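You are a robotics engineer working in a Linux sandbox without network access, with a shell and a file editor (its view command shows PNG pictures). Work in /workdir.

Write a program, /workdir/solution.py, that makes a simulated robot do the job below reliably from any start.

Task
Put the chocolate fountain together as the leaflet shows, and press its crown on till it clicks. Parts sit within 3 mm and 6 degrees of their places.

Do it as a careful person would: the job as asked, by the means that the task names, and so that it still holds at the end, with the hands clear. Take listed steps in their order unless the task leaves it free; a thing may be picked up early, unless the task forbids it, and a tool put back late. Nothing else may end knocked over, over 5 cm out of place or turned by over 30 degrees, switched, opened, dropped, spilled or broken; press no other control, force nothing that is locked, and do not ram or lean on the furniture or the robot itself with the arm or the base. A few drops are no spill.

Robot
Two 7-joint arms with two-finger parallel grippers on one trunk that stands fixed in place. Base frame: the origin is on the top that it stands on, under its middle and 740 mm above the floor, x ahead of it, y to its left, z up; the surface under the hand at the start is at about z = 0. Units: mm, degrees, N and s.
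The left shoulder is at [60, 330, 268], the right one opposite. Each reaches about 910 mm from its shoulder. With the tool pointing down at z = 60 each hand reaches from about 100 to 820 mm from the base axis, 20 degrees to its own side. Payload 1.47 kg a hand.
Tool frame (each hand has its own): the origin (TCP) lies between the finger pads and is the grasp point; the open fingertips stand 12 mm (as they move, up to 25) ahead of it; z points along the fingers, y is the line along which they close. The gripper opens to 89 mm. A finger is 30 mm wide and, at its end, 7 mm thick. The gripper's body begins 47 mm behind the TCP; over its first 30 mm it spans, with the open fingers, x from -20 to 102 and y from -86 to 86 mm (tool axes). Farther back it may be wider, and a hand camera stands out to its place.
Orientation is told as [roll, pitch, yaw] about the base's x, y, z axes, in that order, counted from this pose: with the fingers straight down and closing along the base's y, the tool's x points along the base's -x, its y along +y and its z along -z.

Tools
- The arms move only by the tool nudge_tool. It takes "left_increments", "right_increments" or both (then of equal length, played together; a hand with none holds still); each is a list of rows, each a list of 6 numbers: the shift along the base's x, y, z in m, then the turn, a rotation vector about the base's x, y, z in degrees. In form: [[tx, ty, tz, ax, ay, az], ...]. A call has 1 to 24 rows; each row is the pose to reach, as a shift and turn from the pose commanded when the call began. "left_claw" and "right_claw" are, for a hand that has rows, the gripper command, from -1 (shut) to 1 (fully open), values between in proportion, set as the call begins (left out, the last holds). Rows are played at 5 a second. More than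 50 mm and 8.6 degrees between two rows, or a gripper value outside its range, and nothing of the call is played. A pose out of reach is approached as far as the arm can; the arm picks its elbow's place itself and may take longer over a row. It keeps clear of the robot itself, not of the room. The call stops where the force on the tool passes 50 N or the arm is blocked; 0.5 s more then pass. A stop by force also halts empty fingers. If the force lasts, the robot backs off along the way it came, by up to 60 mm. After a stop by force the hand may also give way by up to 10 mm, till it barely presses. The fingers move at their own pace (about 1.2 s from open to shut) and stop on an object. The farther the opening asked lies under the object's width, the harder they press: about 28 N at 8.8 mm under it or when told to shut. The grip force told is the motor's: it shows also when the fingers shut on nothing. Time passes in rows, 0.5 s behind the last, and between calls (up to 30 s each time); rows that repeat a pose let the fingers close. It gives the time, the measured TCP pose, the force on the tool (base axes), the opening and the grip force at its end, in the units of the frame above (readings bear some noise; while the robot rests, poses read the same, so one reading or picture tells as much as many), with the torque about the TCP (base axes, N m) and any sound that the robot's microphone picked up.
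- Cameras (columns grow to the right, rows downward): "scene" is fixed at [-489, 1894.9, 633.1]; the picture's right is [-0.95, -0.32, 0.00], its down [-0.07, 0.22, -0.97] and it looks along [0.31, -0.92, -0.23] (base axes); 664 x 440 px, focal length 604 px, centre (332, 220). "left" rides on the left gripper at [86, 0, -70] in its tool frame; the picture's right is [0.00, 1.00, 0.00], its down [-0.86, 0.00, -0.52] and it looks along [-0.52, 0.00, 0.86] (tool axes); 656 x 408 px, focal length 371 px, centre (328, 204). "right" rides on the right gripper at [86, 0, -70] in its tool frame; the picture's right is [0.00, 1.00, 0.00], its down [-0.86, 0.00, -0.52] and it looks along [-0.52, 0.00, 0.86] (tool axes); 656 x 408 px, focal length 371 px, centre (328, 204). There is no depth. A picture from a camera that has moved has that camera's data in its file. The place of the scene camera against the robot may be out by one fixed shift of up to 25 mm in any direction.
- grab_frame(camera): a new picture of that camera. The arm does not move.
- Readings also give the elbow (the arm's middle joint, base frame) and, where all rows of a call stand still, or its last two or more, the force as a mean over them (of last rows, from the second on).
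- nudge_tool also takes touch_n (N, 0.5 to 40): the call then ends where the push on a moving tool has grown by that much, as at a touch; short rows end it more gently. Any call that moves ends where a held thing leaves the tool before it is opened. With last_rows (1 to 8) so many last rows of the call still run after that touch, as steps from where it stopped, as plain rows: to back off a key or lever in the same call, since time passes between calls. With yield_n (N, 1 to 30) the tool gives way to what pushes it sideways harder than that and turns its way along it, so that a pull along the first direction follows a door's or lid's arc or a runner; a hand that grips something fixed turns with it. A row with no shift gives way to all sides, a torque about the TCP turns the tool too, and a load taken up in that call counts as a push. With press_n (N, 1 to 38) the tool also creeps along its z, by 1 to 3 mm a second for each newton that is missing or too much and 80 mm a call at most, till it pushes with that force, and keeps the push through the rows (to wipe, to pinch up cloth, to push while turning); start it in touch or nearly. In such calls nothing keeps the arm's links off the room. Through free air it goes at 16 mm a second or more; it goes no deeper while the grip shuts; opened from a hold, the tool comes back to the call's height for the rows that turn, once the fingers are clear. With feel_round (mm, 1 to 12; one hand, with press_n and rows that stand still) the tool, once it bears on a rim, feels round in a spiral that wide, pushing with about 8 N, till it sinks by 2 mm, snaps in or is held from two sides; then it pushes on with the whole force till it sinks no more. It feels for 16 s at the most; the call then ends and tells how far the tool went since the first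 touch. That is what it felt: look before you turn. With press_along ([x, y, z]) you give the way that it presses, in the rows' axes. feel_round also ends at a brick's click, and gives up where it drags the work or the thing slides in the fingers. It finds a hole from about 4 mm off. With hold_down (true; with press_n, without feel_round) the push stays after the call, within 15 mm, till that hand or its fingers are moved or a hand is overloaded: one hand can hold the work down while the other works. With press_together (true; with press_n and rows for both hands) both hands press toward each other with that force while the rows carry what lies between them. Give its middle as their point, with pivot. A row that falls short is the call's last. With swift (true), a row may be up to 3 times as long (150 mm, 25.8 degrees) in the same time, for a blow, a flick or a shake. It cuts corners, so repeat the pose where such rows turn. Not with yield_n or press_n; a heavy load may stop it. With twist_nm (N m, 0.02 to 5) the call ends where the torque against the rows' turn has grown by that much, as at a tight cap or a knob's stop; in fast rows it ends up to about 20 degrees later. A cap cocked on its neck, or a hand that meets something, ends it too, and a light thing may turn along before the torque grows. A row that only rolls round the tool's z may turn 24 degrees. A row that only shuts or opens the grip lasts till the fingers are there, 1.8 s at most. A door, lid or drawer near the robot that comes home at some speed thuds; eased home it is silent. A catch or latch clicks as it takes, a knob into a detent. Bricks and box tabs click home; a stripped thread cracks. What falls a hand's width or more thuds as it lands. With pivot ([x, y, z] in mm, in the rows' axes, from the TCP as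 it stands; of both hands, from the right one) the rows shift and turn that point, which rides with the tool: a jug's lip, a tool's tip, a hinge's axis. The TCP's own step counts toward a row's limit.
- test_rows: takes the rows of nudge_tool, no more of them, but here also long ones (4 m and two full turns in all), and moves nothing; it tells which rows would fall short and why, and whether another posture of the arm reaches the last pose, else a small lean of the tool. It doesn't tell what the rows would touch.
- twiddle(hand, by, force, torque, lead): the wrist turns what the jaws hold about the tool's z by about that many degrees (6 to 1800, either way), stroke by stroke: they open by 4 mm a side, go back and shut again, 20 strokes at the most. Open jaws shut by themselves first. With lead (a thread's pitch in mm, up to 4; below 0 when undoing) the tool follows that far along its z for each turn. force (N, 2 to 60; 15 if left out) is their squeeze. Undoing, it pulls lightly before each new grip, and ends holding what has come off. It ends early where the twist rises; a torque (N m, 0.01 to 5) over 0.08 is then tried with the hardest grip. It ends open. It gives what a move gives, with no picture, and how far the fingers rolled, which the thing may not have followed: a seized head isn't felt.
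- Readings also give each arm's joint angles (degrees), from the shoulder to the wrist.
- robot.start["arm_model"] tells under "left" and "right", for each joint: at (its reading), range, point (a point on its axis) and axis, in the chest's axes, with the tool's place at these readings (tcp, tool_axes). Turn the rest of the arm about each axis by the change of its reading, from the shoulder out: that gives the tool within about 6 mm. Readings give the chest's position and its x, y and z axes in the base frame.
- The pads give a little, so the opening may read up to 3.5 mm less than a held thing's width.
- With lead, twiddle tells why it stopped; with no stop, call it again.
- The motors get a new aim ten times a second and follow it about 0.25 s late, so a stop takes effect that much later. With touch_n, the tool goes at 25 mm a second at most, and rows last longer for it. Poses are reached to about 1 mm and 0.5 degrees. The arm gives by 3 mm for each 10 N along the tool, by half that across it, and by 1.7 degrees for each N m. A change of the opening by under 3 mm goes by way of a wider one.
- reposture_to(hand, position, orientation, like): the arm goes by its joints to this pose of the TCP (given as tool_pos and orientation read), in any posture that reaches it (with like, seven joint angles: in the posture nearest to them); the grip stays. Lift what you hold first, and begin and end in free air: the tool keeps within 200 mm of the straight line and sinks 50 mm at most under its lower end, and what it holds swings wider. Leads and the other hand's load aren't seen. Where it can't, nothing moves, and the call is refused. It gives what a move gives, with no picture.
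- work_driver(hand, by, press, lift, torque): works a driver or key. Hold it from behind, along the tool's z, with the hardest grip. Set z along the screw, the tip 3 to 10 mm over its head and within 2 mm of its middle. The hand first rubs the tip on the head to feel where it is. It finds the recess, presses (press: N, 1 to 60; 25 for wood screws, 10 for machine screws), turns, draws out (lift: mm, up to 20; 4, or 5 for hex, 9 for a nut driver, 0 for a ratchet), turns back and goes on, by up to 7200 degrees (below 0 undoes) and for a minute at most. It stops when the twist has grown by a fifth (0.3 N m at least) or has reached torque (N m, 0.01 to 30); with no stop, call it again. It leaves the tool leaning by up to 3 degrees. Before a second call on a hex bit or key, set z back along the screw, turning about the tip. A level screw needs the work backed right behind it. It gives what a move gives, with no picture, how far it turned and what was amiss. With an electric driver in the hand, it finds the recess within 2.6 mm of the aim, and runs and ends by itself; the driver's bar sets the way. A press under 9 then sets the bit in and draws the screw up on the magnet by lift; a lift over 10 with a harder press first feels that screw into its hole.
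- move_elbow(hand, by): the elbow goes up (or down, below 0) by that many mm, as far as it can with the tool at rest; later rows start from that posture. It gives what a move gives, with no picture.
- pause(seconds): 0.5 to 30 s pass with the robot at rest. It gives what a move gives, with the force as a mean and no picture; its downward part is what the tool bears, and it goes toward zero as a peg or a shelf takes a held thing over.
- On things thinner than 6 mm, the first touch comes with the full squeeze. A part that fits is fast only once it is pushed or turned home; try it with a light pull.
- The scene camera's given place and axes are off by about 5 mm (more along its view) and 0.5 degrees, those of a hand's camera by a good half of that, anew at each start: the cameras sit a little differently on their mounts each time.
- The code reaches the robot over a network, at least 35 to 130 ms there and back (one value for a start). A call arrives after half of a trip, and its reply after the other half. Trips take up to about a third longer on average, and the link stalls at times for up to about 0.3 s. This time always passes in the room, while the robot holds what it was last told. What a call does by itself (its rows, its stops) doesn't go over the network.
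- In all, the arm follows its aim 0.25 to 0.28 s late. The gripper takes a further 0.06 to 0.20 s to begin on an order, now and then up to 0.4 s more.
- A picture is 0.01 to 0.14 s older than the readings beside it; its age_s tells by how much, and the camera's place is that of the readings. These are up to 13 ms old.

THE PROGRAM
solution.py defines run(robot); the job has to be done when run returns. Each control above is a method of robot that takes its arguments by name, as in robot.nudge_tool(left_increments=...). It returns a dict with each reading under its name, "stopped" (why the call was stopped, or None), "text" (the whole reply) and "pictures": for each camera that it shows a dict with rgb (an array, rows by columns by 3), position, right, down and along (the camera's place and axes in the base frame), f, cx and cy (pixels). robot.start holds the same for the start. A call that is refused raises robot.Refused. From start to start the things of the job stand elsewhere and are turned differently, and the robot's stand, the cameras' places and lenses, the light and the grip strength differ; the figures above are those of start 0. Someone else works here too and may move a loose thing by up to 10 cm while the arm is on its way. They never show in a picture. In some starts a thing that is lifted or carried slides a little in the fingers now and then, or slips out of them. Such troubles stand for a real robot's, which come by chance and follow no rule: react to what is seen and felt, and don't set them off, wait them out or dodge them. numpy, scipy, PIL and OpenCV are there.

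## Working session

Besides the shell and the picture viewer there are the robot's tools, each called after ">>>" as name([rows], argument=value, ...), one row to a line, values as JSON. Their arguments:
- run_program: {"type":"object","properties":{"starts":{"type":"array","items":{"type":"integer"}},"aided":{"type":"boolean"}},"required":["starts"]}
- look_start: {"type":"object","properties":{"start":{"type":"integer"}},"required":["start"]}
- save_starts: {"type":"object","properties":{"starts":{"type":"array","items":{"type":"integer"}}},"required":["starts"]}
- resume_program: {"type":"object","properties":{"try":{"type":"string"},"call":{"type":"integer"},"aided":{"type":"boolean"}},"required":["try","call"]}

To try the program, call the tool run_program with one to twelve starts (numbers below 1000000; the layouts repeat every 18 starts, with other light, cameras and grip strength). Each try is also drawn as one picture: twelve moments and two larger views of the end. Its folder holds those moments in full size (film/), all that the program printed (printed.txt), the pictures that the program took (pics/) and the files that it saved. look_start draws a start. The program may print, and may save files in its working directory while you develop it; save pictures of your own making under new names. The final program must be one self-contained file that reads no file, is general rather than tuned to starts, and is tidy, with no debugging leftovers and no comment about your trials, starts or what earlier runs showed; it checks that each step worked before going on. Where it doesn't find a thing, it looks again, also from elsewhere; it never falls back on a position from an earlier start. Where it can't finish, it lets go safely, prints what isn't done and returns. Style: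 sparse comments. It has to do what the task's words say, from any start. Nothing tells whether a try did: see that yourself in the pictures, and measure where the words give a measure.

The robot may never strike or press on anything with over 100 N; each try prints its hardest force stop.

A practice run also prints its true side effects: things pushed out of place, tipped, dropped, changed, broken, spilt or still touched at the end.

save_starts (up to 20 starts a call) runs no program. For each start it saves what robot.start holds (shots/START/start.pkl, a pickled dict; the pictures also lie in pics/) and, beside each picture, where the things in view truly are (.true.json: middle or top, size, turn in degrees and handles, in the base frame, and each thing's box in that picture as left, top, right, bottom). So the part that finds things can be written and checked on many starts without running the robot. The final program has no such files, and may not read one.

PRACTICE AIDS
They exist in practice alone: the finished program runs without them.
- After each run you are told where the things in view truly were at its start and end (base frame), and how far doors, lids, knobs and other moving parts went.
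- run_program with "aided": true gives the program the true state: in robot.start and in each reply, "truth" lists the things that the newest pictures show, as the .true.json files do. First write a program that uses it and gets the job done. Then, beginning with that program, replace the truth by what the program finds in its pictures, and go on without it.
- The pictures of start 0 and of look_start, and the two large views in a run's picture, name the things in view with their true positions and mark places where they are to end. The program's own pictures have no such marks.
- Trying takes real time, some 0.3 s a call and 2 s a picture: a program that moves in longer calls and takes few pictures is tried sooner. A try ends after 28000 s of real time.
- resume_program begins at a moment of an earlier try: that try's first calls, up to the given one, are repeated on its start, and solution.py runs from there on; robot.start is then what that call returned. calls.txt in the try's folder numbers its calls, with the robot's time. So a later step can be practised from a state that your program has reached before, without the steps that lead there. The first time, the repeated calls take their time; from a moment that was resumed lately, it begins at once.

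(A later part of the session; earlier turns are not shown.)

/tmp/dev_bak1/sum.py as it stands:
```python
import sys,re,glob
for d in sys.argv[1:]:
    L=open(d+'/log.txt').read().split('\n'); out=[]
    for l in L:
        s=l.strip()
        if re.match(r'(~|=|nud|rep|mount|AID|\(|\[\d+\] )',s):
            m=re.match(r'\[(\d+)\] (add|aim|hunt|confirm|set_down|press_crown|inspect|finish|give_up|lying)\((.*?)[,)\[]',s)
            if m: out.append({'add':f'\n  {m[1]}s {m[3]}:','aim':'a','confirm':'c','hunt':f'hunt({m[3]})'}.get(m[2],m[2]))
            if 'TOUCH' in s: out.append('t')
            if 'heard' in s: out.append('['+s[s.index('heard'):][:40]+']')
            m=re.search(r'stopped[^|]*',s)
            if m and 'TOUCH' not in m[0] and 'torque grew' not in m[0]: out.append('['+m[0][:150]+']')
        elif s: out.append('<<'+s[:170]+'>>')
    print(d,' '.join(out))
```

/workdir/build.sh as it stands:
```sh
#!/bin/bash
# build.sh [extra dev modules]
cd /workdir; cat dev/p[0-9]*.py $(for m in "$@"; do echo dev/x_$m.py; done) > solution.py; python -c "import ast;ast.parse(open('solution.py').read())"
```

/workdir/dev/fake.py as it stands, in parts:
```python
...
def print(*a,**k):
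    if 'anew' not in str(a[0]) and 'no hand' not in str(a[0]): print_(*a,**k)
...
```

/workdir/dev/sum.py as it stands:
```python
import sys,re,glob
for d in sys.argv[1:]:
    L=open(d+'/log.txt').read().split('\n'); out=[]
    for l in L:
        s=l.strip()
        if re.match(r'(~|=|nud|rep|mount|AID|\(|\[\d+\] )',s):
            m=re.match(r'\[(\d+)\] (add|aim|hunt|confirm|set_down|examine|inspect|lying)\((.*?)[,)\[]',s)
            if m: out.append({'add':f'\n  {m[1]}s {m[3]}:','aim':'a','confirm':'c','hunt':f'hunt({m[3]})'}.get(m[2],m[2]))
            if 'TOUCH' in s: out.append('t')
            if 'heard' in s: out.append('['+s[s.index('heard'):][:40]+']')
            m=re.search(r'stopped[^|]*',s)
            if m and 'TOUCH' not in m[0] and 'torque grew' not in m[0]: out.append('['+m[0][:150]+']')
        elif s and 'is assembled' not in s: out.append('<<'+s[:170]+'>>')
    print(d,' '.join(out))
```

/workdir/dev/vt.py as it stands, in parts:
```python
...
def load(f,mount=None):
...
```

View /workdir/runs/022_start115/film.png

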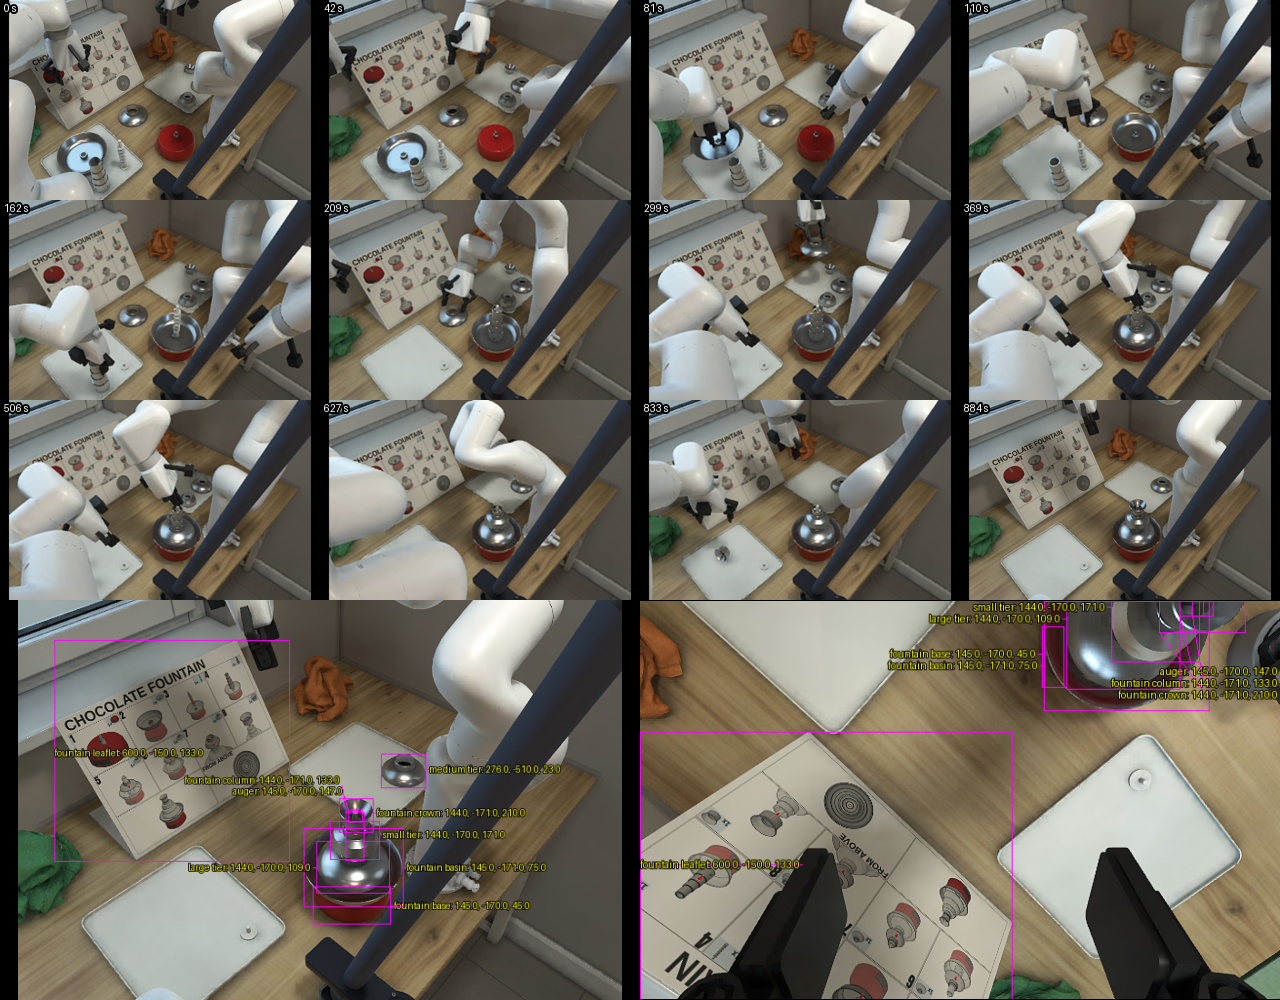

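```bash
cd /workdir; cat runs/022_start115/log.txt | cut -c1-200; grep -n "left the tool\|slip" runs/022_start115/calls.txt | head; tail -5 runs/022_start115/calls.txt | cut -c1-200
```

```text
[690] recover()
  [693] back_off(left)
  nud r [313.7, -245.8, 275.1] [-4.9, 49.6, 81.8] F [0.6, 0.5, 0.6] gap 79.5     heard: thud
  [696] back_off(right)
[696] add(crown)
  [696] inspect()
    rep r [144.2, -132.1, 265.5] [0.0, 31.2, 90.2] F [0.8, 0.1, 0.1] gap 79.5 [17, -40, 46, 135, 8, 101, 139]    
    nud r [144.2, -132.0, 265.3] [0.1, 31.2, 90.2] F [1.4, -0.5, 0.1] gap 88.9     
    [701] watch(right,basin)
      ~watch #1 basin[145.4, -168.9, 56.0]t0.0 share 0.71 n 197 err [ 0.4  2.1 -0.5] tilt 0 yaw 57.0
      ~watch #2 basin[145.4, -169.0, 56.0]t0.0 share 0.72 n 193 err [ 0.4  2.  -0.5] tilt 0 yaw 57.0
    rep r [177.7, -150.5, 245.7] [0.1, 31.1, 30.1] F [0.1, -0.3, 0.0] gap 88.9 [-31, -58, 56, 134, 31, 116, 152]    
    [705] watch(right,basin)
      ~watch #3 basin[146.7, -170.8, 56.0]t0.0 share 0.72 n 199 err [ 1.7  0.2 -0.5] tilt 0 yaw 57.0
      ~watch #4 basin[146.6, -170.7, 56.0]t0.0 share 0.71 n 207 err [ 1.6  0.3 -0.5] tilt 0 yaw 57.0
    ~inspect #4 basin[146.4, -170.5, 56.0]t0.0 share 0.55 n 394 err [ 1.4  0.5 -0.5] tilt 0 yaw 57.0
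  [706] hunt(crown)
    rep r [375.2, -242.5, 343.4] [0.5, 49.7, 90.2] F [0.7, -0.2, 0.6] gap 88.9 [-44, -39, 67, 119, -12, 93, 104]    
    [709] candidates(.,crown,True)
      = 6.9:crown[395.1, -268.6, 31.9]t179.8 3.0:crown[395.3, -269.0, 0.0]t0.1! 2.7:crown[407.5, -292.3, 20.7]t78.5 2.6:crown[379.8, -292.1, 24.8]t78.6 true [394.0, -273.0, 14.0]
      (candidates cpu 13.5)
    [709] confirm(crown[395.1, -268.6, 31.9]t179.8,True)
      rep r [379.3, -327.7, 228.1] [-0.2, 5.1, 74.9] F [0.0, 1.0, 0.6] gap 88.9 [-35, -35, 34, 143, 14, 68, 93]    
      [725] candidates(.,crown,True)
        = 5.9:crown[395.5, -270.8, 28.1]t179.9 2.6:crown[402.1, -279.1, 10.1]t20.0 1.2:crown[400.1, -274.5, 1.0]t0.0 1.1:crown[396.7, -262.2, 20.4]t77.8 true [394.0, -273.0, 14.0]
        (candidates cpu 17.4)
      ~confirm #6 crown[395.5, -271.1, 28.9]t179.6 share 0.80 n 101 err [1.4 1.9 0.9] tilt 180 yaw 84.0
      ~confirm #6 crown[395.5, -270.8, 28.2]t179.6 share 0.81 n 101 err [1.4 2.1 0.2] tilt 180 yaw 84.0
      ~confirm #6 crown[403.8, -276.1, 6.7]t25.2 share 0.54 n 74 err [ 4.2 -5.3  5.3] tilt 180 yaw 84.0
      ~confirm #6 crown[403.8, -276.8, 7.1]t25.2 share 0.54 n 75 err [ 4.1 -5.7  5.8] tilt 180 yaw 84.0
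      rep r [439.0, -314.2, 224.0] [0.1, 5.0, 135.2] F [0.0, -1.2, 0.4] gap 88.9 [-20, -21, 22, 138, 5, 58, 44]    
      ~confirm #7 crown[394.7, -272.7, 33.3]t179.2 share 0.73 n 205 err [0.9 0.4 5.3] tilt 180 yaw 84.0
      ~confirm #7 crown[394.7, -272.5, 32.8]t179.4 share 0.73 n 205 err [0.8 0.6 4.8] tilt 180 yaw 84.0
      ~confirm #7 crown[404.5, -274.0, 6.3]t29.5 share 0.38 n 170 err [ 4.4 -4.3  4.5] tilt 180 yaw 84.0
      ~confirm #7 crown[396.1, -280.8, 6.2]t20.7 share 0.36 n 177 err [ 4.8 -3.7  5.3] tilt 180 yaw 84.0
      = crown[394.7, -272.7, 33.3]t179.2
      (confirm cpu 22.5)
    (hunt cpu 36.5)
  [745] take(crown)
    [745] reach_for(crown)
      rep r [394.0, -263.1, 121.2] [-1.0, 59.5, 91.8] F [-0.1, 0.8, 0.0] gap 88.9 [-77, -30, 114, 134, -24, 69, 136]    
      nud r [394.1, -263.1, 121.3] [-0.9, 59.4, 91.8] F [0.5, -0.2, 0.2] gap 67.3     
    [753] watch(right,crown)
      ~watch #8 crown[394.2, -271.4, 29.7]t179.1 share 0.84 n 164 err [0.3 1.8 1.7] tilt 180 yaw 84.0
      ~watch #9 crown[394.2, -271.4, 29.7]t179.1 share 0.84 n 164 err [0.3 1.8 1.7] tilt 180 yaw 84.0
    nud r [393.0, -262.1, 77.6] [-0.9, 59.5, 91.8] F [-0.5, -0.6, -0.3] gap 67.3     
    [756] watch(right,crown)
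      ~watch #10 crown[393.9, -272.1, 28.6]t178.9 share 0.78 n 193 err [-0.   1.1  0.6] tilt 180 yaw 84.0
      ~watch #11 crown[393.9, -272.1, 28.6]t178.9 share 0.80 n 194 err [-0.   1.1  0.7] tilt 180 yaw 84.0
    ~take #11 crown[394.1, -271.9, 28.9]t179.0 share 0.72 n 358 err [0.1 1.3 0.9] tilt 180 yaw 84.0
    nud r [394.3, -261.7, 37.0] [-0.3, 59.2, 92.4] F [0.4, -0.3, 0.4] gap 67.3     
    ~take #12 crown[393.9, -272.5, 28.2]t178.8 share 0.78 n 240 err [0.  0.7 0.2] tilt 180 yaw 84.0
    nud r [394.2, -261.7, 37.0] [-0.2, 59.2, 92.4] F [0.0, 0.2, 1.0] gap 41.7     
    ~load #13 crown[394.7, -272.7, 27.9]t178.6 share 0.72 n 206 err [-0.3  0.7 -0.1] tilt 180 yaw 83.0
    nud r [394.4, -262.1, 117.9] [-0.3, 59.0, 92.5] F [0.2, 0.5, -0.2] gap 41.7  foot [ 394.9 -273.   108.7]   
  [766] set_down(right)
REFUSED it found no way there; nothing moved
    rep r [380.6, -49.1, 128.3] [-1.0, 2.9, 106.5] F [0.0, 0.5, -0.9] gap 41.7 [-49, -6, 91, 134, 4, 46, 112] foot [380.4 -47.6 114.1]   
REFUSED it found no way there; nothing moved
    rep r [372.2, 25.5, 141.5] [-2.7, -19.0, 109.1] F [-0.6, 0.6, -0.5] gap 41.7 [-36, 8, 80, 135, 14, 34, 104] foot [370.6  32.  128.9]   
    rep r [362.4, 70.7, 117.6] [-0.2, -33.4, 105.4] F [0.0, -0.5, 0.1] gap 41.7 [-21, 21, 68, 135, 27, 23, 94] foot [359.9  80.  107. ]   
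    ~load #14 crown[359.9, 79.7, 107.2]t86.1 share 0.63 n 208 err [-0.7  0.1  1.1] tilt 87 yaw 0.0
    nud r [362.1, 69.7, 56.0] [-0.2, -33.3, 105.3] F [-0.2, 0.1, -0.4] gap 41.7  foot [359.6  78.6  45.6]   
    nud r [363.1, 70.1, 40.3] [-0.2, -33.4, 105.3] F [0.3, 0.5, 0.4] gap 41.7  foot [360.6  79.1  29.9]  stopped in row 10 (right hand): TOUCH 
    [779] release(right)
      nud r [363.1, 70.0, 40.3] [-0.3, -33.4, 105.3] F [-0.1, 0.5, -0.8] gap 68.2     
      nud r [361.9, 70.8, 91.6] [-0.2, -33.4, 105.3] F [-0.5, 0.1, -0.3] gap 68.2     
>> Trying again: the crown had to be put down anew.
[782] recover()
  [785] back_off(left)
  [785] back_off(right)
[785] add(crown)
  [785] hunt(crown)
    rep l [432.6, 135.7, 367.1] [-0.1, 11.9, -150.1] F [0.4, -0.2, -0.6] gap 60.8 [-3, -19, 30, 113, 0, 77, 56]    
    nud l [432.7, 136.1, 367.0] [0.0, 11.9, -150.1] F [-0.3, 0.9, 0.7] gap 88.6     
    [790] candidates(.,crown,True)
      = 3.4:crown[359.1, 77.9, 24.6]t77.9 1.5:crown[482.1, 122.2, 23.5]t78.0 1.4:crown[481.8, 145.0, 24.7]t78.4 1.3:crown[482.6, 174.8, 20.6]t78.3 true [358.0, 91.0, 28.0]
      (candidates cpu 13.2)
    [790] confirm(crown[359.1, 77.9, 24.6]t77.9,True)
      [790] park(right,.)
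        rep r [380.3, -280.1, 270.0] [-0.2, 14.7, 90.1] F [-1.0, 0.0, -1.4] gap 68.2 [-5, -29, 20, 136, -5, 74, 104]    
      rep l [414.0, 107.2, 237.4] [-0.2, 4.8, -164.9] F [-0.3, 0.0, -0.7] gap 88.6 [1, -14, 30, 129, 4, 60, 44]    
      [807] candidates(.,crown,True)
        = 3.9:crown[359.5, 78.5, 24.7]t77.9 1.8:crown[482.1, 120.9, 24.7]t78.3 1.8:crown[333.8, 214.8, 21.7]t78.3 1.8:crown[488.2, 168.7, 20.7]t78.7 true [358.0, 91.0, 28.0]
        (candidates cpu 23.2)
      ~confirm #16 crown[358.3, 78.0, 21.8]t76.5 share 0.71 n 85 err [-3.5  0.1 -2.9] tilt 78 yaw -28.0
      ~confirm #16 crown[357.9, 77.9, 21.0]t76.5 share 0.71 n 85 err [-3.9 -0.  -3.7] tilt 78 yaw -28.0
      ~confirm #16 crown[482.4, 115.6, 19.7]t79.9 share 0.47 n 85 err [110.6  25.2  -5.9] tilt 78 yaw -28.0
      ~confirm #16 crown[337.6, 213.2, 26.9]t78.8 share 0.44 n 73 err [-19.8 136.    1.6] tilt 78 yaw -28.0
      rep l [378.4, 66.3, 180.8] [0.0, 4.9, 135.0] F [-0.1, -0.2, 0.0] gap 88.6 [51, -11, -11, 138, -2, 48, -4]    
      ~confirm #17 crown[361.0, 78.6, 25.1]t76.4 share 0.62 n 185 err [-0.9  0.6  0.4] tilt 78 yaw -28.0
      ~confirm #17 crown[360.9, 78.6, 24.9]t76.5 share 0.62 n 186 err [-1.   0.6  0.2] tilt 78 yaw -28.0
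      ~confirm #17 crown[485.8, 140.0, 27.9]t90.1 share 0.38 n 183 err [113.8  49.1  -0.2] tilt 78 yaw -28.0
      ~confirm #17 crown[332.2, 215.3, 20.3]t78.8 share 0.30 n 160 err [-24.9 138.   -5. ] tilt 78 yaw -28.0
      = crown[361.0, 78.6, 25.1]t76.4
      (confirm cpu 29.6)
    (hunt cpu 43.2)
  [833] take(crown)
    [833] reach_for(crown)
      [833] park(left,.)
        rep l [279.6, 300.3, 520.1] [0.1, 15.1, 135.0] F [0.8, 0.9, -0.2] gap 88.6 [6, -44, -5, 106, 7, 107, -40]    
      rep r [349.3, 116.1, 118.0] [0.0, -32.5, -73.3] F [0.3, 0.3, -0.1] gap 68.2 [59, 39, 10, 82, -26, 88, -31]    
      nud r [349.3, 116.0, 117.9] [0.0, -32.5, -73.3] F [-0.1, 0.6, 0.6] gap 79.9     
    [846] watch(right,crown)
      ~watch #18 crown[362.4, 75.5, 24.1]t76.8 share 0.66 n 135 err [ 0.4 -2.4 -0.7] tilt 78 yaw -28.0
      ~watch #19 crown[362.4, 75.6, 24.3]t76.8 share 0.66 n 136 err [ 0.4 -2.3 -0.6] tilt 78 yaw -28.0
    nud r [351.8, 112.9, 75.8] [-0.1, -32.6, -72.8] F [-0.4, -0.8, -0.2] gap 79.9     
    [849] watch(right,crown)
      ~watch #20 crown[362.1, 76.3, 24.2]t76.4 share 0.66 n 145 err [ 0.2 -1.7 -0.5] tilt 78 yaw -28.0
      ~watch #21 crown[362.1, 76.3, 24.4]t76.4 share 0.65 n 145 err [ 0.2 -1.7 -0.3] tilt 78 yaw -28.0
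    ~take #21 crown[362.3, 76.1, 24.5]t76.8 share 0.64 n 281 err [ 0.3 -1.9 -0.3] tilt 78 yaw -28.0
    nud r [350.0, 113.6, 37.9] [0.2, -33.0, -73.0] F [0.1, 0.1, 0.0] gap 79.9     
    ~take #22 crown[361.4, 78.5, 24.7]t76.8 share 0.65 n 172 err [-0.6  0.6 -0.1] tilt 78 yaw -28.0
    nud r [350.0, 113.6, 38.0] [0.2, -33.1, -73.0] F [-0.8, 0.0, 0.5] gap 52.8     
    ~load #23 crown[361.2, 77.5, 23.6]t74.5 share 0.58 n 158 err [0.3 0.4 0.4] tilt 78 yaw -29.0
    nud r [350.4, 114.8, 118.7] [0.2, -33.0, -73.0] F [0.1, -0.2, 0.4] gap 52.8  foot [361.6  78.7 104.2]   
  [858] bring(right)
    rep r [147.4, -167.2, 295.0] [0.5, 41.6, 90.2] F [-0.1, -0.1, -1.1] gap 52.8 [13, -40, 49, 132, 2, 111, 136] foot [ 147.1 -171.1  254.7]   
  [866] insert(right)
    [866] aim(right)
      ~load #24 crown[147.1, -170.1, 255.8]t3.6 share 0.65 n 159 err [0.1 0.  0.8] tilt 3 yaw 101.0
      ~sight #24 auger[145.4, -169.5, 74.0]t0.0 share 0.64 n 106 err [0.4 0.5 0. ] tilt 0 yaw 55.0
      nud r [146.1, -165.3, 284.4] [0.0, 44.7, 90.0] F [0.5, 0.6, 0.1] gap 52.8  foot [ 146.1 -170.3  245.4]   
      ~load #25 crown[146.4, -170.2, 243.5]t1.1 share 0.67 n 158 err [ 0.2  1.  -0.5] tilt 1 yaw 101.0
      ~sight #25 auger[145.0, -169.2, 74.0]t0.0 share 0.73 n 66 err [0.  0.8 0. ] tilt 0 yaw 55.0
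    nud r [147.1, -165.6, 254.5] [1.1, 44.1, 90.7] F [-0.3, 0.3, -0.7] gap 52.8  foot [ 146.8 -170.   213.6]   
    nud r [147.2, -166.2, 251.0] [1.6, 43.8, 91.1] F [0.5, 0.4, -0.2] gap 52.8  foot [ 146.7 -170.4  210.1]   
    nud r [146.3, -166.1, 236.4] [0.7, 44.3, 90.4] F [0.8, 0.4, -0.1] gap 52.8  foot [ 146.2 -170.7  195.5]  stopped in row 8 (right hand): TOUCH heard: snap
  [875] release(right)
    nud r [146.2, -166.1, 236.4] [0.7, 44.3, 90.4] F [0.3, 0.3, 0.4] gap 79.6     
    nud r [145.7, -165.9, 285.1] [0.7, 44.2, 90.4] F [-0.2, 0.3, 0.5] gap 79.6     
  [879] on_fountain(.,crown)
    = crown[143.3, -169.5, 192.7]t2.6
[879] withdraw()
  [879] park(right,.)
    rep r [360.1, -199.7, 420.2] [-0.2, 15.0, 45.0] F [-1.4, 0.2, 0.6] gap 79.6 [130, 31, -127, 97, 14, 112, 136]    
552 874.7 s nudge_tool
553 877.1 s nudge_tool
554 878.7 s nudge_tool
555 878.7 s grab_frame
556 883.5 s reposture_to
```

```bash
cd /workdir; ./build.sh log; cat dev/x_log.py | head -90
```

```text
import pickle,time,sys,builtins,traceback
np.set_printoptions(precision=1,suppress=True,linewidth=200)
_F=[]
def log(*a):
    if not _F: _F.append(open('log.txt','w',buffering=1))
    builtins.print(*a,file=_F[0])
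def print(*a): builtins.print(*a); log('>>',*a)
TRUTH={}
def _true(n):
    for k,t in TRUTH.items():
        if n in k and 'tray' not in k: return t
_D=[0]; _N=[0]
def _fmt(a):
    if isinstance(a,Pose): return f'{a.name or ""}{a.place.round(1).tolist()}t{a.tilt:.1f}'
    if isinstance(a,(str,int,bool)) or a is None: return str(a)
    if isinstance(a,float): return f'{a:.1f}'
    if isinstance(a,np.ndarray) and a.size<4: return str(a.round(1).tolist())
    return '.'
def _wrap(cls,name):
    f=getattr(cls,name)
    def g(self,*a,**k):
        log('  '*_D[0]+f'[{self.reading["time"]:.0f}] {name}('+','.join(_fmt(x) for x in a)+')'); _D[0]+=1; t0=time.process_time()
        try:
            o=f(self,*a,**k)
            if name=='candidates': log('  '*_D[0]+'=',*[f'{w:.1f}:'+_fmt(p)+'!'*bool(pl) for w,p,pl in o[:4]],'true',(_true(a[1]) or {}).get('centre'))
            if name in('confirm','on_fountain','lying'): log('  '*_D[0]+'=',_fmt(o))
            return o
        finally:
            _D[0]-=1
            if time.process_time()-t0>8 and _D[0]>0: log('  '*_D[0]+f'  ({name} cpu {time.process_time()-t0:.1f})')
    setattr(cls,name,g)
for _n in 'survey add take reach_for watch inspect bring aim insert engage release back_off park hunt confirm candidates set_down on_fountain examine withdraw recover'.split():
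    if hasattr(Job,_n): _wrap(Job,_n)
_call=Cell.call
def call(self,control,**k):
    old=self.reading
    try: return _call(self,control,**k)
    except self.robot.Refused as e: log('REFUSED',e); raise
    finally:
        r=self.reading
        if r is not old and control!='pause':
            h=k.get('hand') or ('left' if 'left_increments' in k else 'right')
            ex=' | '.join(l for l in r['text'].split('chest axes')[1].split('\n')[1:] if not l.startswith('stopped'))
            st=(r['stopped'] or '').replace('the force on the tool changed by as much as was asked','TOUCH').split('; the commanded')[0]
            log('  '*_D[0]+f'{control[:3]} {h[0]}',r[h+'_tool_pos'],r[h+'_orientation'],'F',r[h+'_ft_force'],'gap',r[h+'_finger_gap'],
                  (np.round(r[h+'_joint angles']).astype(int).tolist() if control[0]=='r' else ''),(f'foot {self.held(h).place.round(1)}' if h in self.loads else ''),('Tz %.2f'%r[h+'_wrist_torque'][2] if 'pivot' in k else ''),st,ex)
Cell.call=call
_look=Cell.look
def look(self,hand):
    grab=self.robot.grab_frame; box={}
    class R:
        def grab_frame(_,**k): box['o']=grab(**k); return box['o']
    real=self.robot; self.robot=R()
    try: shot=_look(self,hand)
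    finally: self.robot=real
    now={t['name']:t for t in box['o'].get('truth') or []}; TRUTH.update(now); _N[0]+=1; shot.n=_N[0]
    tag=sys._getframe(1).f_code.co_name
    pickle.dump(dict(box['o']['pictures'][hand],cam=hand,truth=dict(TRUTH),fresh=list(now),read={k:v for k,v in self.reading.items() if k not in('pictures','truth')},mount=self.mounts[hand].copy(),
        things=[(p.name,p.place,p.axes) for p in self.things()],held=[l.name for l in self.loads.values()],stack=list(self.stack),anchors={h:(a.place,a.axes,0) for h,a in self.anchors.items()}),open('%03d_%s.pkl'%(_N[0],tag),'wb'))
    return shot
Cell.look=look
_fit=best_fit
def best_fit(shots,gs,*a,**k):
    part=gs[0]; o=_fit(shots,gs,*a,**k); t=_true(part.name); f=sys._getframe(1); tags=[]
    while f and len(tags)<4:
        if f.f_code.co_name not in('g','<genexpr>','<listcomp>','measure','measure_askew','spot'): tags.append(f.f_code.co_name)
        f=f.f_back
    if tags[0] not in('candidates','check_load','on_fountain'):
        log('  '*_D[0]+f'~{tags[0]} #{shots[-1].n}',_fmt(o[0]),f'share {o[1]:.2f} n {o[2]}',*(('err',o[0].middle-t['centre'],'tilt',t['tilt'],'yaw',t['yaw']) if t else ()))
    return o
_cl=Job.check_load
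def check_load(self,hand,shot):
    _cl(self,hand,shot); p=self.held(hand); t=_true(p.name); _,sh,n=fit([shot],p,list(self.parts.values()),freedom(p,across=.1),(2,))
    log('  '*_D[0]+f'~load #{shot.n}',_fmt(p),f'share {sh:.2f} n {n}',*(('err',p.middle-t['centre'],'tilt',t['tilt'],'yaw',t['yaw']) if t else ()))
Job.check_load=check_load
_cal=calibrate
def calibrate(shots,*a):
    o=_cal(shots,*a)
    if a[0]: log('  '*_D[0]+'mount',[[round(float(v),2) for v in s.mount] for s in shots[:2]])
    return o
_run=run
def run(robot):
    t0=time.process_time()
    try: _run(robot)
    except Exception: log(traceback.format_exc()); raise
    log(f'cpu {time.process_time()-t0:.0f}')
```

>>> run_program(starts=[12,115,118,111,120,121], aided=true)

```text
start 12: the program ran to its end; ended at 443 s after 267 calls; force stops 0; side effects: none; picture: runs/023_start12/film.png
truly, at the start (base frame, mm): fountain base middle [178.0, 132.0, 45.0], turned 70.0 degrees; fountain basin middle [317.0, 360.0, 23.0], turned -89.0 degrees; auger middle [196.0, 298.0, 81.0], turned 93.0 degrees; fountain column middle [173.0, 394.0, 77.0], turned -59.0 degrees; large tier middle [353.0, -120.0, 23.0], turned 90.0 degrees; medium tier middle [227.0, -217.0, 23.0], turned 90.0 degrees; small tier middle [215.0, -95.0, 23.0], turned 90.0 degrees; fountain crown middle [333.0, 97.0, 14.0], turned 2.0 degrees; fountain leaflet middle [561.0, 103.0, 133.0], turned -92.0 degrees; tier tray middle [295.0, -165.0, 6.0], turned -90.0 degrees; green t-shirt middle [562.0, 517.0, 32.0]; basin tray middle [285.0, 377.0, 12.0], turned -87.0 degrees; orange t-shirt middle [568.0, -303.0, 36.0]
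truly, at the end (base frame, mm): fountain basin middle [178.0, 131.0, 75.0], turned -180.0 degrees; auger middle [178.0, 131.0, 147.0], turned 162.0 degrees; fountain column middle [178.0, 130.0, 133.0], turned -119.0 degrees; large tier middle [178.0, 131.0, 109.0], turned -64.0 degrees; medium tier middle [177.0, 130.0, 141.0], turned -165.0 degrees; small tier middle [178.0, 130.0, 171.0], turned 50.0 degrees; fountain crown middle [178.0, 130.0, 210.0], turned -43.0 degrees; fountain leaflet middle [561.0, 103.0, 133.0], turned -92.0 degrees; tier tray middle [295.0, -165.0, 6.0], turned -90.0 degrees; orange t-shirt middle [568.0, -303.0, 36.0]
Trying again: the basin slipped out of the fingers.
The fountain is assembled and its crown has clicked.

start 115: the program ran to its end; ended at 492 s after 310 calls; force stops 0; side effects: none; picture: runs/023_start115/film.png
truly, at the start (base frame, mm): fountain base middle [145.0, -170.0, 45.0], turned 58.0 degrees; fountain basin middle [356.0, 92.0, 23.0], turned 87.0 degrees; auger middle [220.0, 18.0, 81.0], turned 87.0 degrees; fountain column middle [219.0, 117.0, 77.0], turned -79.0 degrees; large tier middle [379.0, -169.0, 19.0], turned 48.0 degrees; medium tier middle [275.0, -509.0, 23.0], turned 90.0 degrees; small tier middle [262.0, -387.0, 23.0], turned 90.0 degrees; fountain crown middle [385.0, -558.0, 18.0], turned 33.0 degrees; fountain leaflet middle [600.0, -150.0, 133.0], turned -91.0 degrees; basin tray middle [315.0, 89.0, 12.0], turned -93.0 degrees; tier tray middle [343.0, -457.0, 6.0], turned -90.0 degrees; green t-shirt middle [611.0, 217.0, 32.0]; orange t-shirt middle [618.0, -603.0, 36.0]
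truly, at the end (base frame, mm): fountain base middle [145.0, -170.0, 45.0], turned 58.0 degrees; fountain basin middle [145.0, -171.0, 75.0], turned 12.0 degrees; auger middle [145.0, -170.0, 147.0], turned 147.0 degrees; fountain column middle [146.0, -171.0, 133.0], turned -50.0 degrees; large tier middle [146.0, -171.0, 109.0], turned 123.0 degrees; medium tier middle [146.0, -171.0, 141.0], turned 168.0 degrees; small tier middle [146.0, -171.0, 171.0], turned 151.0 degrees; fountain crown middle [146.0, -171.0, 210.0], turned 48.0 degrees; fountain leaflet middle [600.0, -150.0, 133.0], turned -91.0 degrees; basin tray middle [315.0, 89.0, 12.0], turned -93.0 degrees
Trying again: the small tier slipped out of the fingers.
The fountain is assembled and its crown has clicked.

start 118: the program ran to its end; ended at 368 s after 226 calls; force stops 0; side effects: none; picture: runs/023_start118/film.png
truly, at the start (base frame, mm): fountain base middle [258.0, 42.0, 45.0], turned -79.0 degrees; fountain basin middle [356.0, 349.0, 23.0], turned 88.0 degrees; auger middle [221.0, 275.0, 81.0], turned 88.0 degrees; fountain column middle [265.0, 172.0, 73.0], turned -89.0 degrees; large tier middle [366.0, -166.0, 23.0], turned 90.0 degrees; medium tier middle [224.0, -265.0, 23.0], turned 66.0 degrees; small tier middle [218.0, -128.0, 23.0], turned -166.0 degrees; fountain crown middle [475.0, -414.0, 14.0], turned 44.0 degrees; fountain leaflet middle [597.0, 38.0, 133.0], turned -86.0 degrees; tier tray middle [307.0, -211.0, 6.0], turned -90.0 degrees; basin tray middle [316.0, 346.0, 12.0], turned -92.0 degrees; green t-shirt middle [612.0, 467.0, 32.0]
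truly, at the end (base frame, mm): fountain base middle [258.0, 42.0, 45.0], turned -79.0 degrees; fountain basin middle [258.0, 43.0, 75.0], turned 58.0 degrees; auger middle [258.0, 42.0, 147.0], turned 12.0 degrees; fountain column middle [258.0, 42.0, 133.0], turned -74.0 degrees; large tier middle [258.0, 42.0, 109.0], turned 135.0 degrees; medium tier middle [258.0, 43.0, 141.0], turned 171.0 degrees; small tier middle [258.0, 43.0, 171.0], turned -166.0 degrees; fountain crown middle [258.0, 42.0, 210.0], turned 74.0 degrees; basin tray middle [316.0, 346.0, 12.0], turned -92.0 degrees; fountain leaflet middle [597.0, 38.0, 133.0], turned -86.0 degrees; green t-shirt middle [612.0, 467.0, 32.0]; tier tray middle [307.0, -211.0, 6.0], turned -90.0 degrees
The fountain is assembled and its crown has clicked.

start 111: the program ran to its end; ended at 340 s after 204 calls; force stops 0; side effects: none; picture: runs/023_start111/film.png
truly, at the start (base frame, mm): fountain base middle [340.0, 16.0, 45.0], turned 21.0 degrees; fountain basin middle [375.0, 272.0, 23.0], turned -85.0 degrees; auger middle [253.0, 210.0, 81.0], turned 90.0 degrees; fountain column middle [127.0, 458.0, 73.0], turned 141.0 degrees; large tier middle [403.0, -220.0, 23.0], turned 90.0 degrees; medium tier middle [277.0, -317.0, 23.0], turned 90.0 degrees; small tier middle [265.0, -195.0, 23.0], turned 90.0 degrees; fountain crown middle [336.0, -461.0, 14.0], turned -164.0 degrees; basin tray middle [345.0, 285.0, 12.0], turned -90.0 degrees; fountain leaflet middle [603.0, -55.0, 133.0], turned -89.0 degrees; tier tray middle [345.0, -265.0, 6.0], turned -90.0 degrees
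truly, at the end (base frame, mm): fountain base middle [340.0, 16.0, 45.0], turned 21.0 degrees; fountain basin middle [340.0, 17.0, 75.0], turned -160.0 degrees; auger middle [340.0, 17.0, 147.0], turned 112.0 degrees; fountain column middle [340.0, 17.0, 133.0], turned 96.0 degrees; large tier middle [340.0, 18.0, 109.0], turned 120.0 degrees; medium tier middle [340.0, 18.0, 141.0], turned -180.0 degrees; small tier middle [340.0, 18.0, 171.0], turned 150.0 degrees; fountain crown middle [340.0, 17.0, 210.0], turned -89.0 degrees; basin tray middle [345.0, 285.0, 12.0], turned -90.0 degrees; green t-shirt middle [611.0, 417.0, 32.0]; tier tray middle [345.0, -265.0, 6.0], turned -90.0 degrees; fountain leaflet middle [603.0, -55.0, 133.0], turned -89.0 degrees
The fountain is assembled and its crown has clicked.

start 120: the program ran to its end; ended at 370 s after 223 calls; force stops 0; side effects: none; picture: runs/023_start120/film.png
truly, at the start (base frame, mm): fountain base middle [178.0, 132.0, 45.0], turned 70.0 degrees; fountain basin middle [317.0, 360.0, 23.0], turned -89.0 degrees; auger middle [196.0, 298.0, 81.0], turned 93.0 degrees; fountain column middle [173.0, 394.0, 77.0], turned -59.0 degrees; large tier middle [353.0, -120.0, 23.0], turned 90.0 degrees; medium tier middle [227.0, -217.0, 23.0], turned 90.0 degrees; small tier middle [215.0, -95.0, 23.0], turned 90.0 degrees; fountain crown middle [333.0, 97.0, 14.0], turned 2.0 degrees; fountain leaflet middle [560.0, 104.0, 133.0], turned -92.0 degrees; tier tray middle [295.0, -165.0, 6.0], turned -90.0 degrees; basin tray middle [285.0, 377.0, 12.0], turned -87.0 degrees; green t-shirt middle [561.0, 517.0, 32.0]; orange t-shirt middle [568.0, -303.0, 36.0]
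truly, at the end (base frame, mm): fountain base middle [178.0, 132.0, 45.0], turned 70.0 degrees; fountain basin middle [178.0, 132.0, 75.0], turned -179.0 degrees; auger middle [178.0, 132.0, 147.0], turned 163.0 degrees; fountain column middle [177.0, 133.0, 133.0], turned -104.0 degrees; large tier middle [177.0, 132.0, 109.0], turned -180.0 degrees; medium tier middle [178.0, 133.0, 141.0], turned -164.0 degrees; small tier middle [178.0, 132.0, 171.0], turned 45.0 degrees; fountain crown middle [177.0, 133.0, 210.0], turned -43.0 degrees; fountain leaflet middle [560.0, 104.0, 133.0], turned -92.0 degrees; tier tray middle [295.0, -165.0, 6.0], turned -90.0 degrees; orange t-shirt middle [568.0, -303.0, 36.0]
Trying again: the large tier has moved.
The fountain is assembled and its crown has clicked.

start 121: the program ran to its end; ended at 482 s after 298 calls; force stops 0; side effects: none; picture: runs/023_start121/film.png
truly, at the start (base frame, mm): fountain base middle [145.0, 22.0, 45.0], turned 4.0 degrees; fountain basin middle [385.0, 290.0, 23.0], turned 90.0 degrees; auger middle [253.0, 210.0, 81.0], turned 90.0 degrees; fountain column middle [165.0, 288.0, 73.0], turned -1.0 degrees; large tier middle [403.0, -220.0, 23.0], turned 90.0 degrees; medium tier middle [316.0, 37.0, 19.0], turned -175.0 degrees; small tier middle [101.0, -203.0, 19.0], turned -81.0 degrees; fountain crown middle [451.0, -348.0, 18.0], turned 57.0 degrees; orange t-shirt middle [618.0, -403.0, 36.0]; fountain leaflet middle [611.0, 6.0, 133.0], turned -92.0 degrees; basin tray middle [345.0, 285.0, 12.0], turned -90.0 degrees; tier tray middle [345.0, -265.0, 6.0], turned -90.0 degrees; green t-shirt middle [612.0, 417.0, 32.0]
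truly, at the end (base frame, mm): fountain base middle [145.0, 22.0, 45.0], turned 4.0 degrees; fountain basin middle [145.0, 22.0, 75.0], turned -15.0 degrees; auger middle [145.0, 21.0, 147.0], turned 5.0 degrees; fountain column middle [144.0, 22.0, 133.0], turned 14.0 degrees; large tier middle [144.0, 22.0, 109.0], turned 14.0 degrees; medium tier middle [143.0, 22.0, 141.0], turned 125.0 degrees; small tier middle [143.0, 21.0, 171.0], turned -121.0 degrees; fountain crown middle [144.0, 22.0, 210.0], turned 58.0 degrees; tier tray middle [345.0, -265.0, 6.0], turned -90.0 degrees; basin tray middle [345.0, 285.0, 12.0], turned -90.0 degrees
truly, parts that move: second window sash turns from 0 (shut) to 80 (open) degrees: 0 at the start, 0 to 0 on the way, 0 at the end
Trying again: the large tier slipped out of the fingers.
Trying again: the large tier slipped out of the fingers.
Trying again: the large tier has moved.
The fountain is assembled and its crown has clicked.
```

```bash
cd /workdir; python dev/sum.py runs/023_start*; cat > dev/off.py <<'E'
import sys,glob,pickle,numpy as np
for r in sys.argv[1:]:
    fs=sorted(glob.glob(r+'/*.pkl'))
    if not fs: continue
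    t=pickle.load(open(fs[-1],'rb'))['truth']
    if 'fountain base' not in t: continue
    b=np.array(t['fountain base']['centre'])
    out=[]
    for n in ['fountain basin','auger','fountain column','large tier','medium tier','small tier','fountain crown']:
        d=np.array(t[n]['centre'])-b
        out.append(f"{d[0]:3.0f},{d[1]:3.0f} t{t[n]['tilt']:.0f}" if np.hypot(*d[:2])<9 else '     -    ')
    print(r[5:].ljust(14),' | '.join(out))
E
python dev/off.py runs/01[6-9]* runs/02*
```

```text
runs/023_start111 hunt(column) c hunt(auger) c hunt(crown) 
  48s basin: inspect a t 
  99s auger: a t t t t 
  147s column: a t 
  191s large tier: a t 
  232s medium tier: a t 
  270s small tier: a t 
  305s crown: a t [heard: snap] <<cpu 49>>
runs/023_start115 hunt(column) c hunt(auger) c hunt(crown) c 
  63s basin: inspect a t t t t t t a t t t t t t a t t t t t t t t t t 
  194s auger: a t t 
  240s column: a t 
  283s large tier: a t 
  324s medium tier: a t 
  366s small tier: [stopped in row 8 (right hand): the held thing left the tool] <<>> Trying again: the small tier slipped out of the fingers.>> 
  392s small tier: hunt(small tier) c a t 
  444s crown: a t t t [heard: snap] <<cpu 63>>
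runs/023_start118 hunt(column) c hunt(auger) c hunt(crown) 
  45s basin: inspect a t 
  97s auger: a t t 
  145s column: a t 
  187s large tier: a t 
  233s medium tier: a t 
  272s small tier: a t t 
  316s crown: a t t t t [heard: snap] <<cpu 52>>
runs/023_start12 hunt(column) c hunt(auger) c hunt(crown) 
  55s basin: inspect [stopped in row 7 (left hand): the held thing left the tool] <<>> Trying again: the basin slipped out of the fingers.>> 
  89s basin: hunt(basin) c a t t t t t t a t t t t 
  180s auger: a t t 
  234s column: a t 
  277s large tier: a t 
  323s medium tier: a t 
  368s small tier: a t 
  407s crown: a t [heard: snap] <<cpu 65>>
runs/023_start120 hunt(column) c hunt(auger) c hunt(crown) 
  54s basin: inspect a t t t 
  108s auger: a t 
  158s column: a t 
  198s large tier: <<>> Trying again: the large tier has moved.>> 
  216s large tier: a t 
  259s medium tier: a t 
  295s small tier: a t 
  334s crown: a t [heard: snap] <<cpu 54>>
runs/023_start121 hunt(column) c hunt(auger) c hunt(crown) c 
  62s basin: inspect a t t t t t t 
  120s auger: a t t 
  160s column: a t 
  206s large tier: [stopped in row 8 (right hand): the held thing left the tool] <<>> Trying again: the large tier slipped out of the fingers.>> 
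  231s large tier: hunt(large tier) c [stopped in row 8 (right hand): the held thing left the tool] <<>> Trying again: the large tier slipped out of the fingers.>> 
  270s large tier: hunt(large tier) c <<>> Trying again: the large tier has moved.>> 
  298s large tier: <<REFUSED it found no way there; nothing moved>> a t 
  344s medium tier: a t 
  384s small tier: a t 
  427s crown: a t t t [heard: snap] <<cpu 79>>
018_start0       0,  0 t0 |      -     |      -     |      -     |      -     |      -     |      -    
018_start1      -1,  0 t0 |  -1,  0 t0 |  -1,  0 t0 |  -1,  0 t0 |   0,  0 t0 |  -1,  0 t0 |  -1,  0 t0
018_start11      0, -1 t0 |   0, -1 t0 |  -1, -1 t0 |  -1, -2 t0 |  -1, -1 t0 |  -1, -1 t0 |  -1, -1 t0
018_start12      0,  0 t0 |   0, -1 t0 |  -1, -1 t0 |   0,  0 t0 |   0, -1 t0 |   0, -1 t0 |  -1, -1 t0
018_start14      0, -1 t0 |   0,  0 t0 |   0, -1 t0 |   0, -1 t0 |   0, -1 t0 |   0, -1 t0 |   0, -1 t0
018_start15      1,  0 t0 |   1,  0 t0 |   1, -1 t0 |   0, -1 t0 |   1, -1 t0 |   0, -1 t0 |   1, -1 t0
018_start2       0,  0 t0 |   0,  0 t0 |   1, -1 t0 |   1, -1 t0 |   1, -1 t0 |   1, -2 t0 |   1, -1 t0
018_start3      -1,  1 t0 |  -1,  0 t0 |   0,  0 t0 |  -1,  0 t0 |   0,  0 t0 |   0,  0 t0 |   0,  0 t0
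019_start0       1,  0 t0 |   1,  0 t0 |   2,  0 t0 |   2, -1 t0 |   2,  0 t0 |   2,  0 t0 |   2,  0 t0
019_start105     1,  1 t0 |   1,  1 t0 |   1,  1 t0 |   1,  1 t0 |   1,  0 t0 |   0,  0 t0 |   1,  1 t0
019_start111     0,  1 t0 |   0,  0 t0 |   0,  0 t0 |   1,  0 t0 |   0,  0 t0 |   0,  1 t0 |   0,  0 t0
019_start115    -1, -1 t0 |  -1, -1 t0 |  -1,  0 t0 |  -1,  0 t0 |   0,  0 t0 |  -1,  0 t0 |      -    
019_start118        -     |      -     |      -     |      -     |      -     |      -     |      -    
019_start12      0,  0 t0 |   0,  0 t0 |      -     |      -     |      -     |      -     |      -    
019_start16      1,  0 t0 |   1,  0 t0 |   1,  0 t0 |   2,  0 t0 |   2, -1 t0 |   2,  0 t0 |   1,  0 t0
019_start17      0,  0 t0 |   0,  0 t0 |   0,  0 t0 |   0,  0 t0 |   0,  0 t0 |   1,  0 t0 |   0,  0 t0
020_start16      0, -1 t0 |   1, -1 t0 |   0, -1 t0 |   1, -1 t0 |   0, -1 t0 |   0,  0 t0 |   0, -1 t0
020_start3       0,  0 t0 |   0,  1 t0 |   1,  1 t0 |   2,  0 t0 |   1,  0 t0 |   1,  0 t0 |   1,  1 t0
021_start14      0,  0 t0 |   0,  0 t0 |   0,  0 t0 |   0,  0 t0 |   0,  0 t0 |   0,  0 t0 |   0,  0 t0
021_start2       0, -1 t0 |   0, -1 t0 |   0,  0 t0 |   0,  0 t0 |   0,  0 t0 |   0,  0 t0 |   0,  0 t0
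022_start115     0, -1 t0 |   0,  0 t0 |  -1, -1 t0 |  -1,  0 t0 |      -     |  -1,  0 t0 |  -1, -1 t0
023_start111     0,  1 t0 |   0,  1 t0 |   0,  1 t0 |   0,  2 t0 |   0,  2 t0 |   0,  2 t0 |   0,  1 t0
023_start115     0, -1 t0 |   0,  0 t0 |   1, -1 t0 |   1, -1 t0 |   1, -1 t0 |   1, -1 t0 |   1, -1 t0
023_start118     0,  1 t0 |   0,  0 t0 |   0,  0 t0 |   0,  0 t0 |   0,  1 t0 |   0,  1 t0 |   0,  0 t0
023_start12      0, -1 t0 |   0, -1 t0 |   0, -2 t0 |   0, -1 t0 |  -1, -2 t0 |   0, -2 t0 |   0, -2 t0
023_start120     0,  0 t0 |   0,  0 t0 |  -1,  1 t0 |  -1,  0 t0 |   0,  1 t0 |   0,  0 t0 |  -1,  1 t0
023_start121     0,  0 t0 |   0, -1 t0 |  -1,  0 t0 |  -1,  0 t0 |  -2,  0 t0 |  -2, -1 t0 |  -1,  0 t0
```

```bash
cd /workdir; sed -n 1,140p dev/p3a_vis.py
```

```text
# ------------------------------------------------------------------- parts

def circle(r, z, count):
    a = np.linspace(0, 2 * np.pi, count, endpoint=False)
    return np.c_[r * np.cos(a), r * np.sin(a), np.full(count, z)]


class Shape:
    """A solid of revolution: its section as (r, z) corners, and the rims that show as edges."""

    CELL = 0.25

    def __init__(self, section, rims, flight=None, bulging=False):
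        self.section = np.array(section, float)
        self.rims = np.array(rims, float)
        self.flight, self.bulging = flight, bulging
        self.radius, self.height = self.section.max(0)
        solid = np.zeros((int(self.height / self.CELL) + 20, int(self.radius / self.CELL) + 20), "u1")
        cv2.fillPoly(solid, [np.round(self.section / self.CELL).astype("i4") + [0, 8]], 1)
        self.solid = cv2.erode(solid, np.ones((3, 3), "u1")).astype(bool)

    def hides(self, points, eye, skip=0.0):
        """Which points this body hides from the eye, all in its own frame."""
        ray = unit(eye - points)
        middle = ((UP * self.height / 2 - points) * ray).sum(1)
        size = np.hypot(self.radius, self.height / 2)
        run = middle[:, None] + np.arange(-size, size, 1.0)
        at = points[:, None] + run[..., None] * ray[:, None]
        col = (np.hypot(at[..., 0], at[..., 1]) / self.CELL + 0.5).astype(int)
        row = (at[..., 2] / self.CELL + 8.5).astype(int)
        rows, cols = self.solid.shape
        inside = self.solid[np.clip(row, 0, rows - 1), np.minimum(col, cols - 1)]
        return (inside & (run > skip)).any(1)

    def edges(self, eye, spacing):
        """Points and tangents of the edges that the eye sees, in the body's frame."""
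        points, tangents = [], []
        for r, z in self.rims:
            points.append(circle(r, z, max(12, int(2 * np.pi * r / spacing))))
            tangents.append(np.cross(UP, points[-1]))
        for before, corner, after in zip(self.section, self.section[1:], self.section[2:]):
            if self.bulging and corner[0] > 20 and np.abs(self.rims - corner).sum(1).min() > 1:
                ring = circle(*corner, int(2 * np.pi * corner[0] / spacing))
                out, up = (ring[:, :2] / corner[0]) @ eye[:2] - corner[0], eye[2] - corner[1]
                facing = [dz * out - dr * up > 0 for dr, dz in (corner - before, after - corner)]
                points.append(ring[facing[0] != facing[1]])
                tangents.append(np.cross(UP, points[-1]))
        for p, q in zip(self.section[:-1], self.section[1:]):
            (dr, dz), length = q - p, np.linalg.norm(q - p)
            if dz < 3 or length < 6:
                continue
            r, z = np.linspace(p, q, max(2, int(length / spacing)) + 2)[1:-1].T
            graze = (r[0] + dr / dz * (eye[2] - z[0])) / max(np.hypot(*eye[:2]), 1e-6)
            if abs(graze) < 0.9:
                for a in np.arctan2(eye[1], eye[0]) + np.arccos(graze) * np.array([1, -1]):
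                    points.append(np.c_[r * np.cos(a), r * np.sin(a), z])
                    tangents.append(np.tile([dr * np.cos(a), dr * np.sin(a), dz], (len(r), 1)))
        if self.flight:
            r, pitch, low, high = self.flight
            z = np.arange(low, high, spacing * pitch / (2 * np.pi * r))
            a = 2 * np.pi * (z - high) / pitch
            points.append(np.c_[r * np.cos(a), r * np.sin(a), z])
            tangents.append(np.c_[-np.sin(a), np.cos(a), np.full(len(z), pitch / (2 * np.pi * r))])
        points, tangents = np.vstack(points), unit(np.vstack(tangents))
        seen = ~self.hides(points, eye, 0.8)
        if self.flight:
            seen &= ~self.flight_hides(points, eye)
        return points[seen], tangents[seen]

    def flight_hides(self, points, eye):
        r, pitch, low, high = self.flight
        at = points[:, None] + np.arange(2, 120, 0.7)[:, None] * unit(eye - points)[:, None]
        over = wrap(at[..., 2] - high - np.arctan2(at[..., 1], at[..., 0]) * pitch / (2 * np.pi), pitch)
        return ((np.abs(over) < 1) & (np.hypot(at[..., 0], at[..., 1]) < r - 0.6)
                & (at[..., 2] > low) & (at[..., 2] < high)).any(1)


def tier_shape(radius, bore, knee, *creases):
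    collar = bore + 3
    return Shape([(radius - 2, 0), (radius, 0), knee, (collar, 23), (collar, 38), (bore, 38),
                  (bore, 16), (knee[0] - 3, knee[1] - 3)],
                 [(radius, 0), (collar - 0.1, 37.8), (bore, 38), (bore, 16), *creases])


SHAPES = {
    "base": Shape([(0, 0), (70.4, 0), (71, 4), (70.2, 35), (61.8, 56), (8.7, 56), (8.7, 72.5),
                   (7.7, 74), (4.2, 74), (4.2, 90), (0, 90)],
                  [(61.8, 56), (70.4, 0), (8.7, 56), (7.7, 74)], bulging=True),
    "basin": Shape([(9.5, 0), (60, 0), (76, 12), (86, 37), (84, 37), (74, 13), (59, 3), (13, 3),
                    (13, 18), (9.5, 18)], [(86, 37), (12.6, 18), (9.5, 18)]),
    "auger": Shape([(0, 0), (10, 0), (10, 18), (4.9, 18), (4.9, 146), (0, 146)],
                   [(4.7, 145.5), (10, 18), (10, 0)], flight=(12, 18, 22, 126)),
    "column": Shape([(14, 0), (26, 0), (26, 46), (23, 46), (23, 78), (20, 78), (20, 110), (17, 110),
                     (17, 146), (14, 146)],
                    [(16.6, 146), (14, 146), (20, 109), (23, 77), (26, 45), (26, 0), (14, 0)]),
    "large tier": tier_shape(64, 23.5, (55, 14)),
    "medium tier": tier_shape(52, 20.5, (44, 15)),
    "small tier": tier_shape(41, 17.5, (34.8, 16), (34.8, 16)),
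    "crown": Shape([(17.5, 0), (21, 0), (21, 18), (27, 28), (26, 28), (13.5, 14), (13.5, 10),
                    (17.5, 10)], [(26.7, 27.7), (13.5, 11), (21.3, 0)]),
}
# The height of each part's foot in the finished fountain, in the order of assembly.
SEATS = {"base": 0, "basin": 56, "auger": 74, "column": 60, "large tier": 90, "medium tier": 122,
         "small tier": 152, "crown": 196}


# The tilts at which a dropped part can come to rest: on a tray's rim, its side or its head.
FALLEN = {"auger": [90], "column": [10, 93], "crown": [20, 78, 180]}


def grounded(part):
    """The part lowered onto the bench or a tray; the auger's flight or peg keeps it higher."""
    return part.moved(UP * ((6 if part.shape.flight else 2) - part.bottom))


def laid(name, place, heading=0.0, tilt=0.0):
    """A part on the bench, with its middle over a place."""
    axes = turn(2, heading) @ turn(1, tilt)
    return grounded(Pose(np.r_[place[:2], 0] - axes[:, 2] * SHAPES[name].height / 2, axes, name))


def straightened(part):
    """The part upright, unless it leans so far that it must stand on something."""
    if part.tilt > min(5, 150 / part.shape.radius):
        return part
    return Pose(part.middle - UP * part.shape.height / 2, None, part.name)


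def phases(part, step=30):
    """The part in all the turns about its axis that look different."""
    angles = range(0, 360, step) if part.shape.flight else [0]
    return [part.moved(spin=part.axes[:, 2] * angle) for angle in angles]


def cover(part):
    """Spheres that hold the part."""
    radius, height = part.shape.radius, part.shape.height
    if radius < 30:
```

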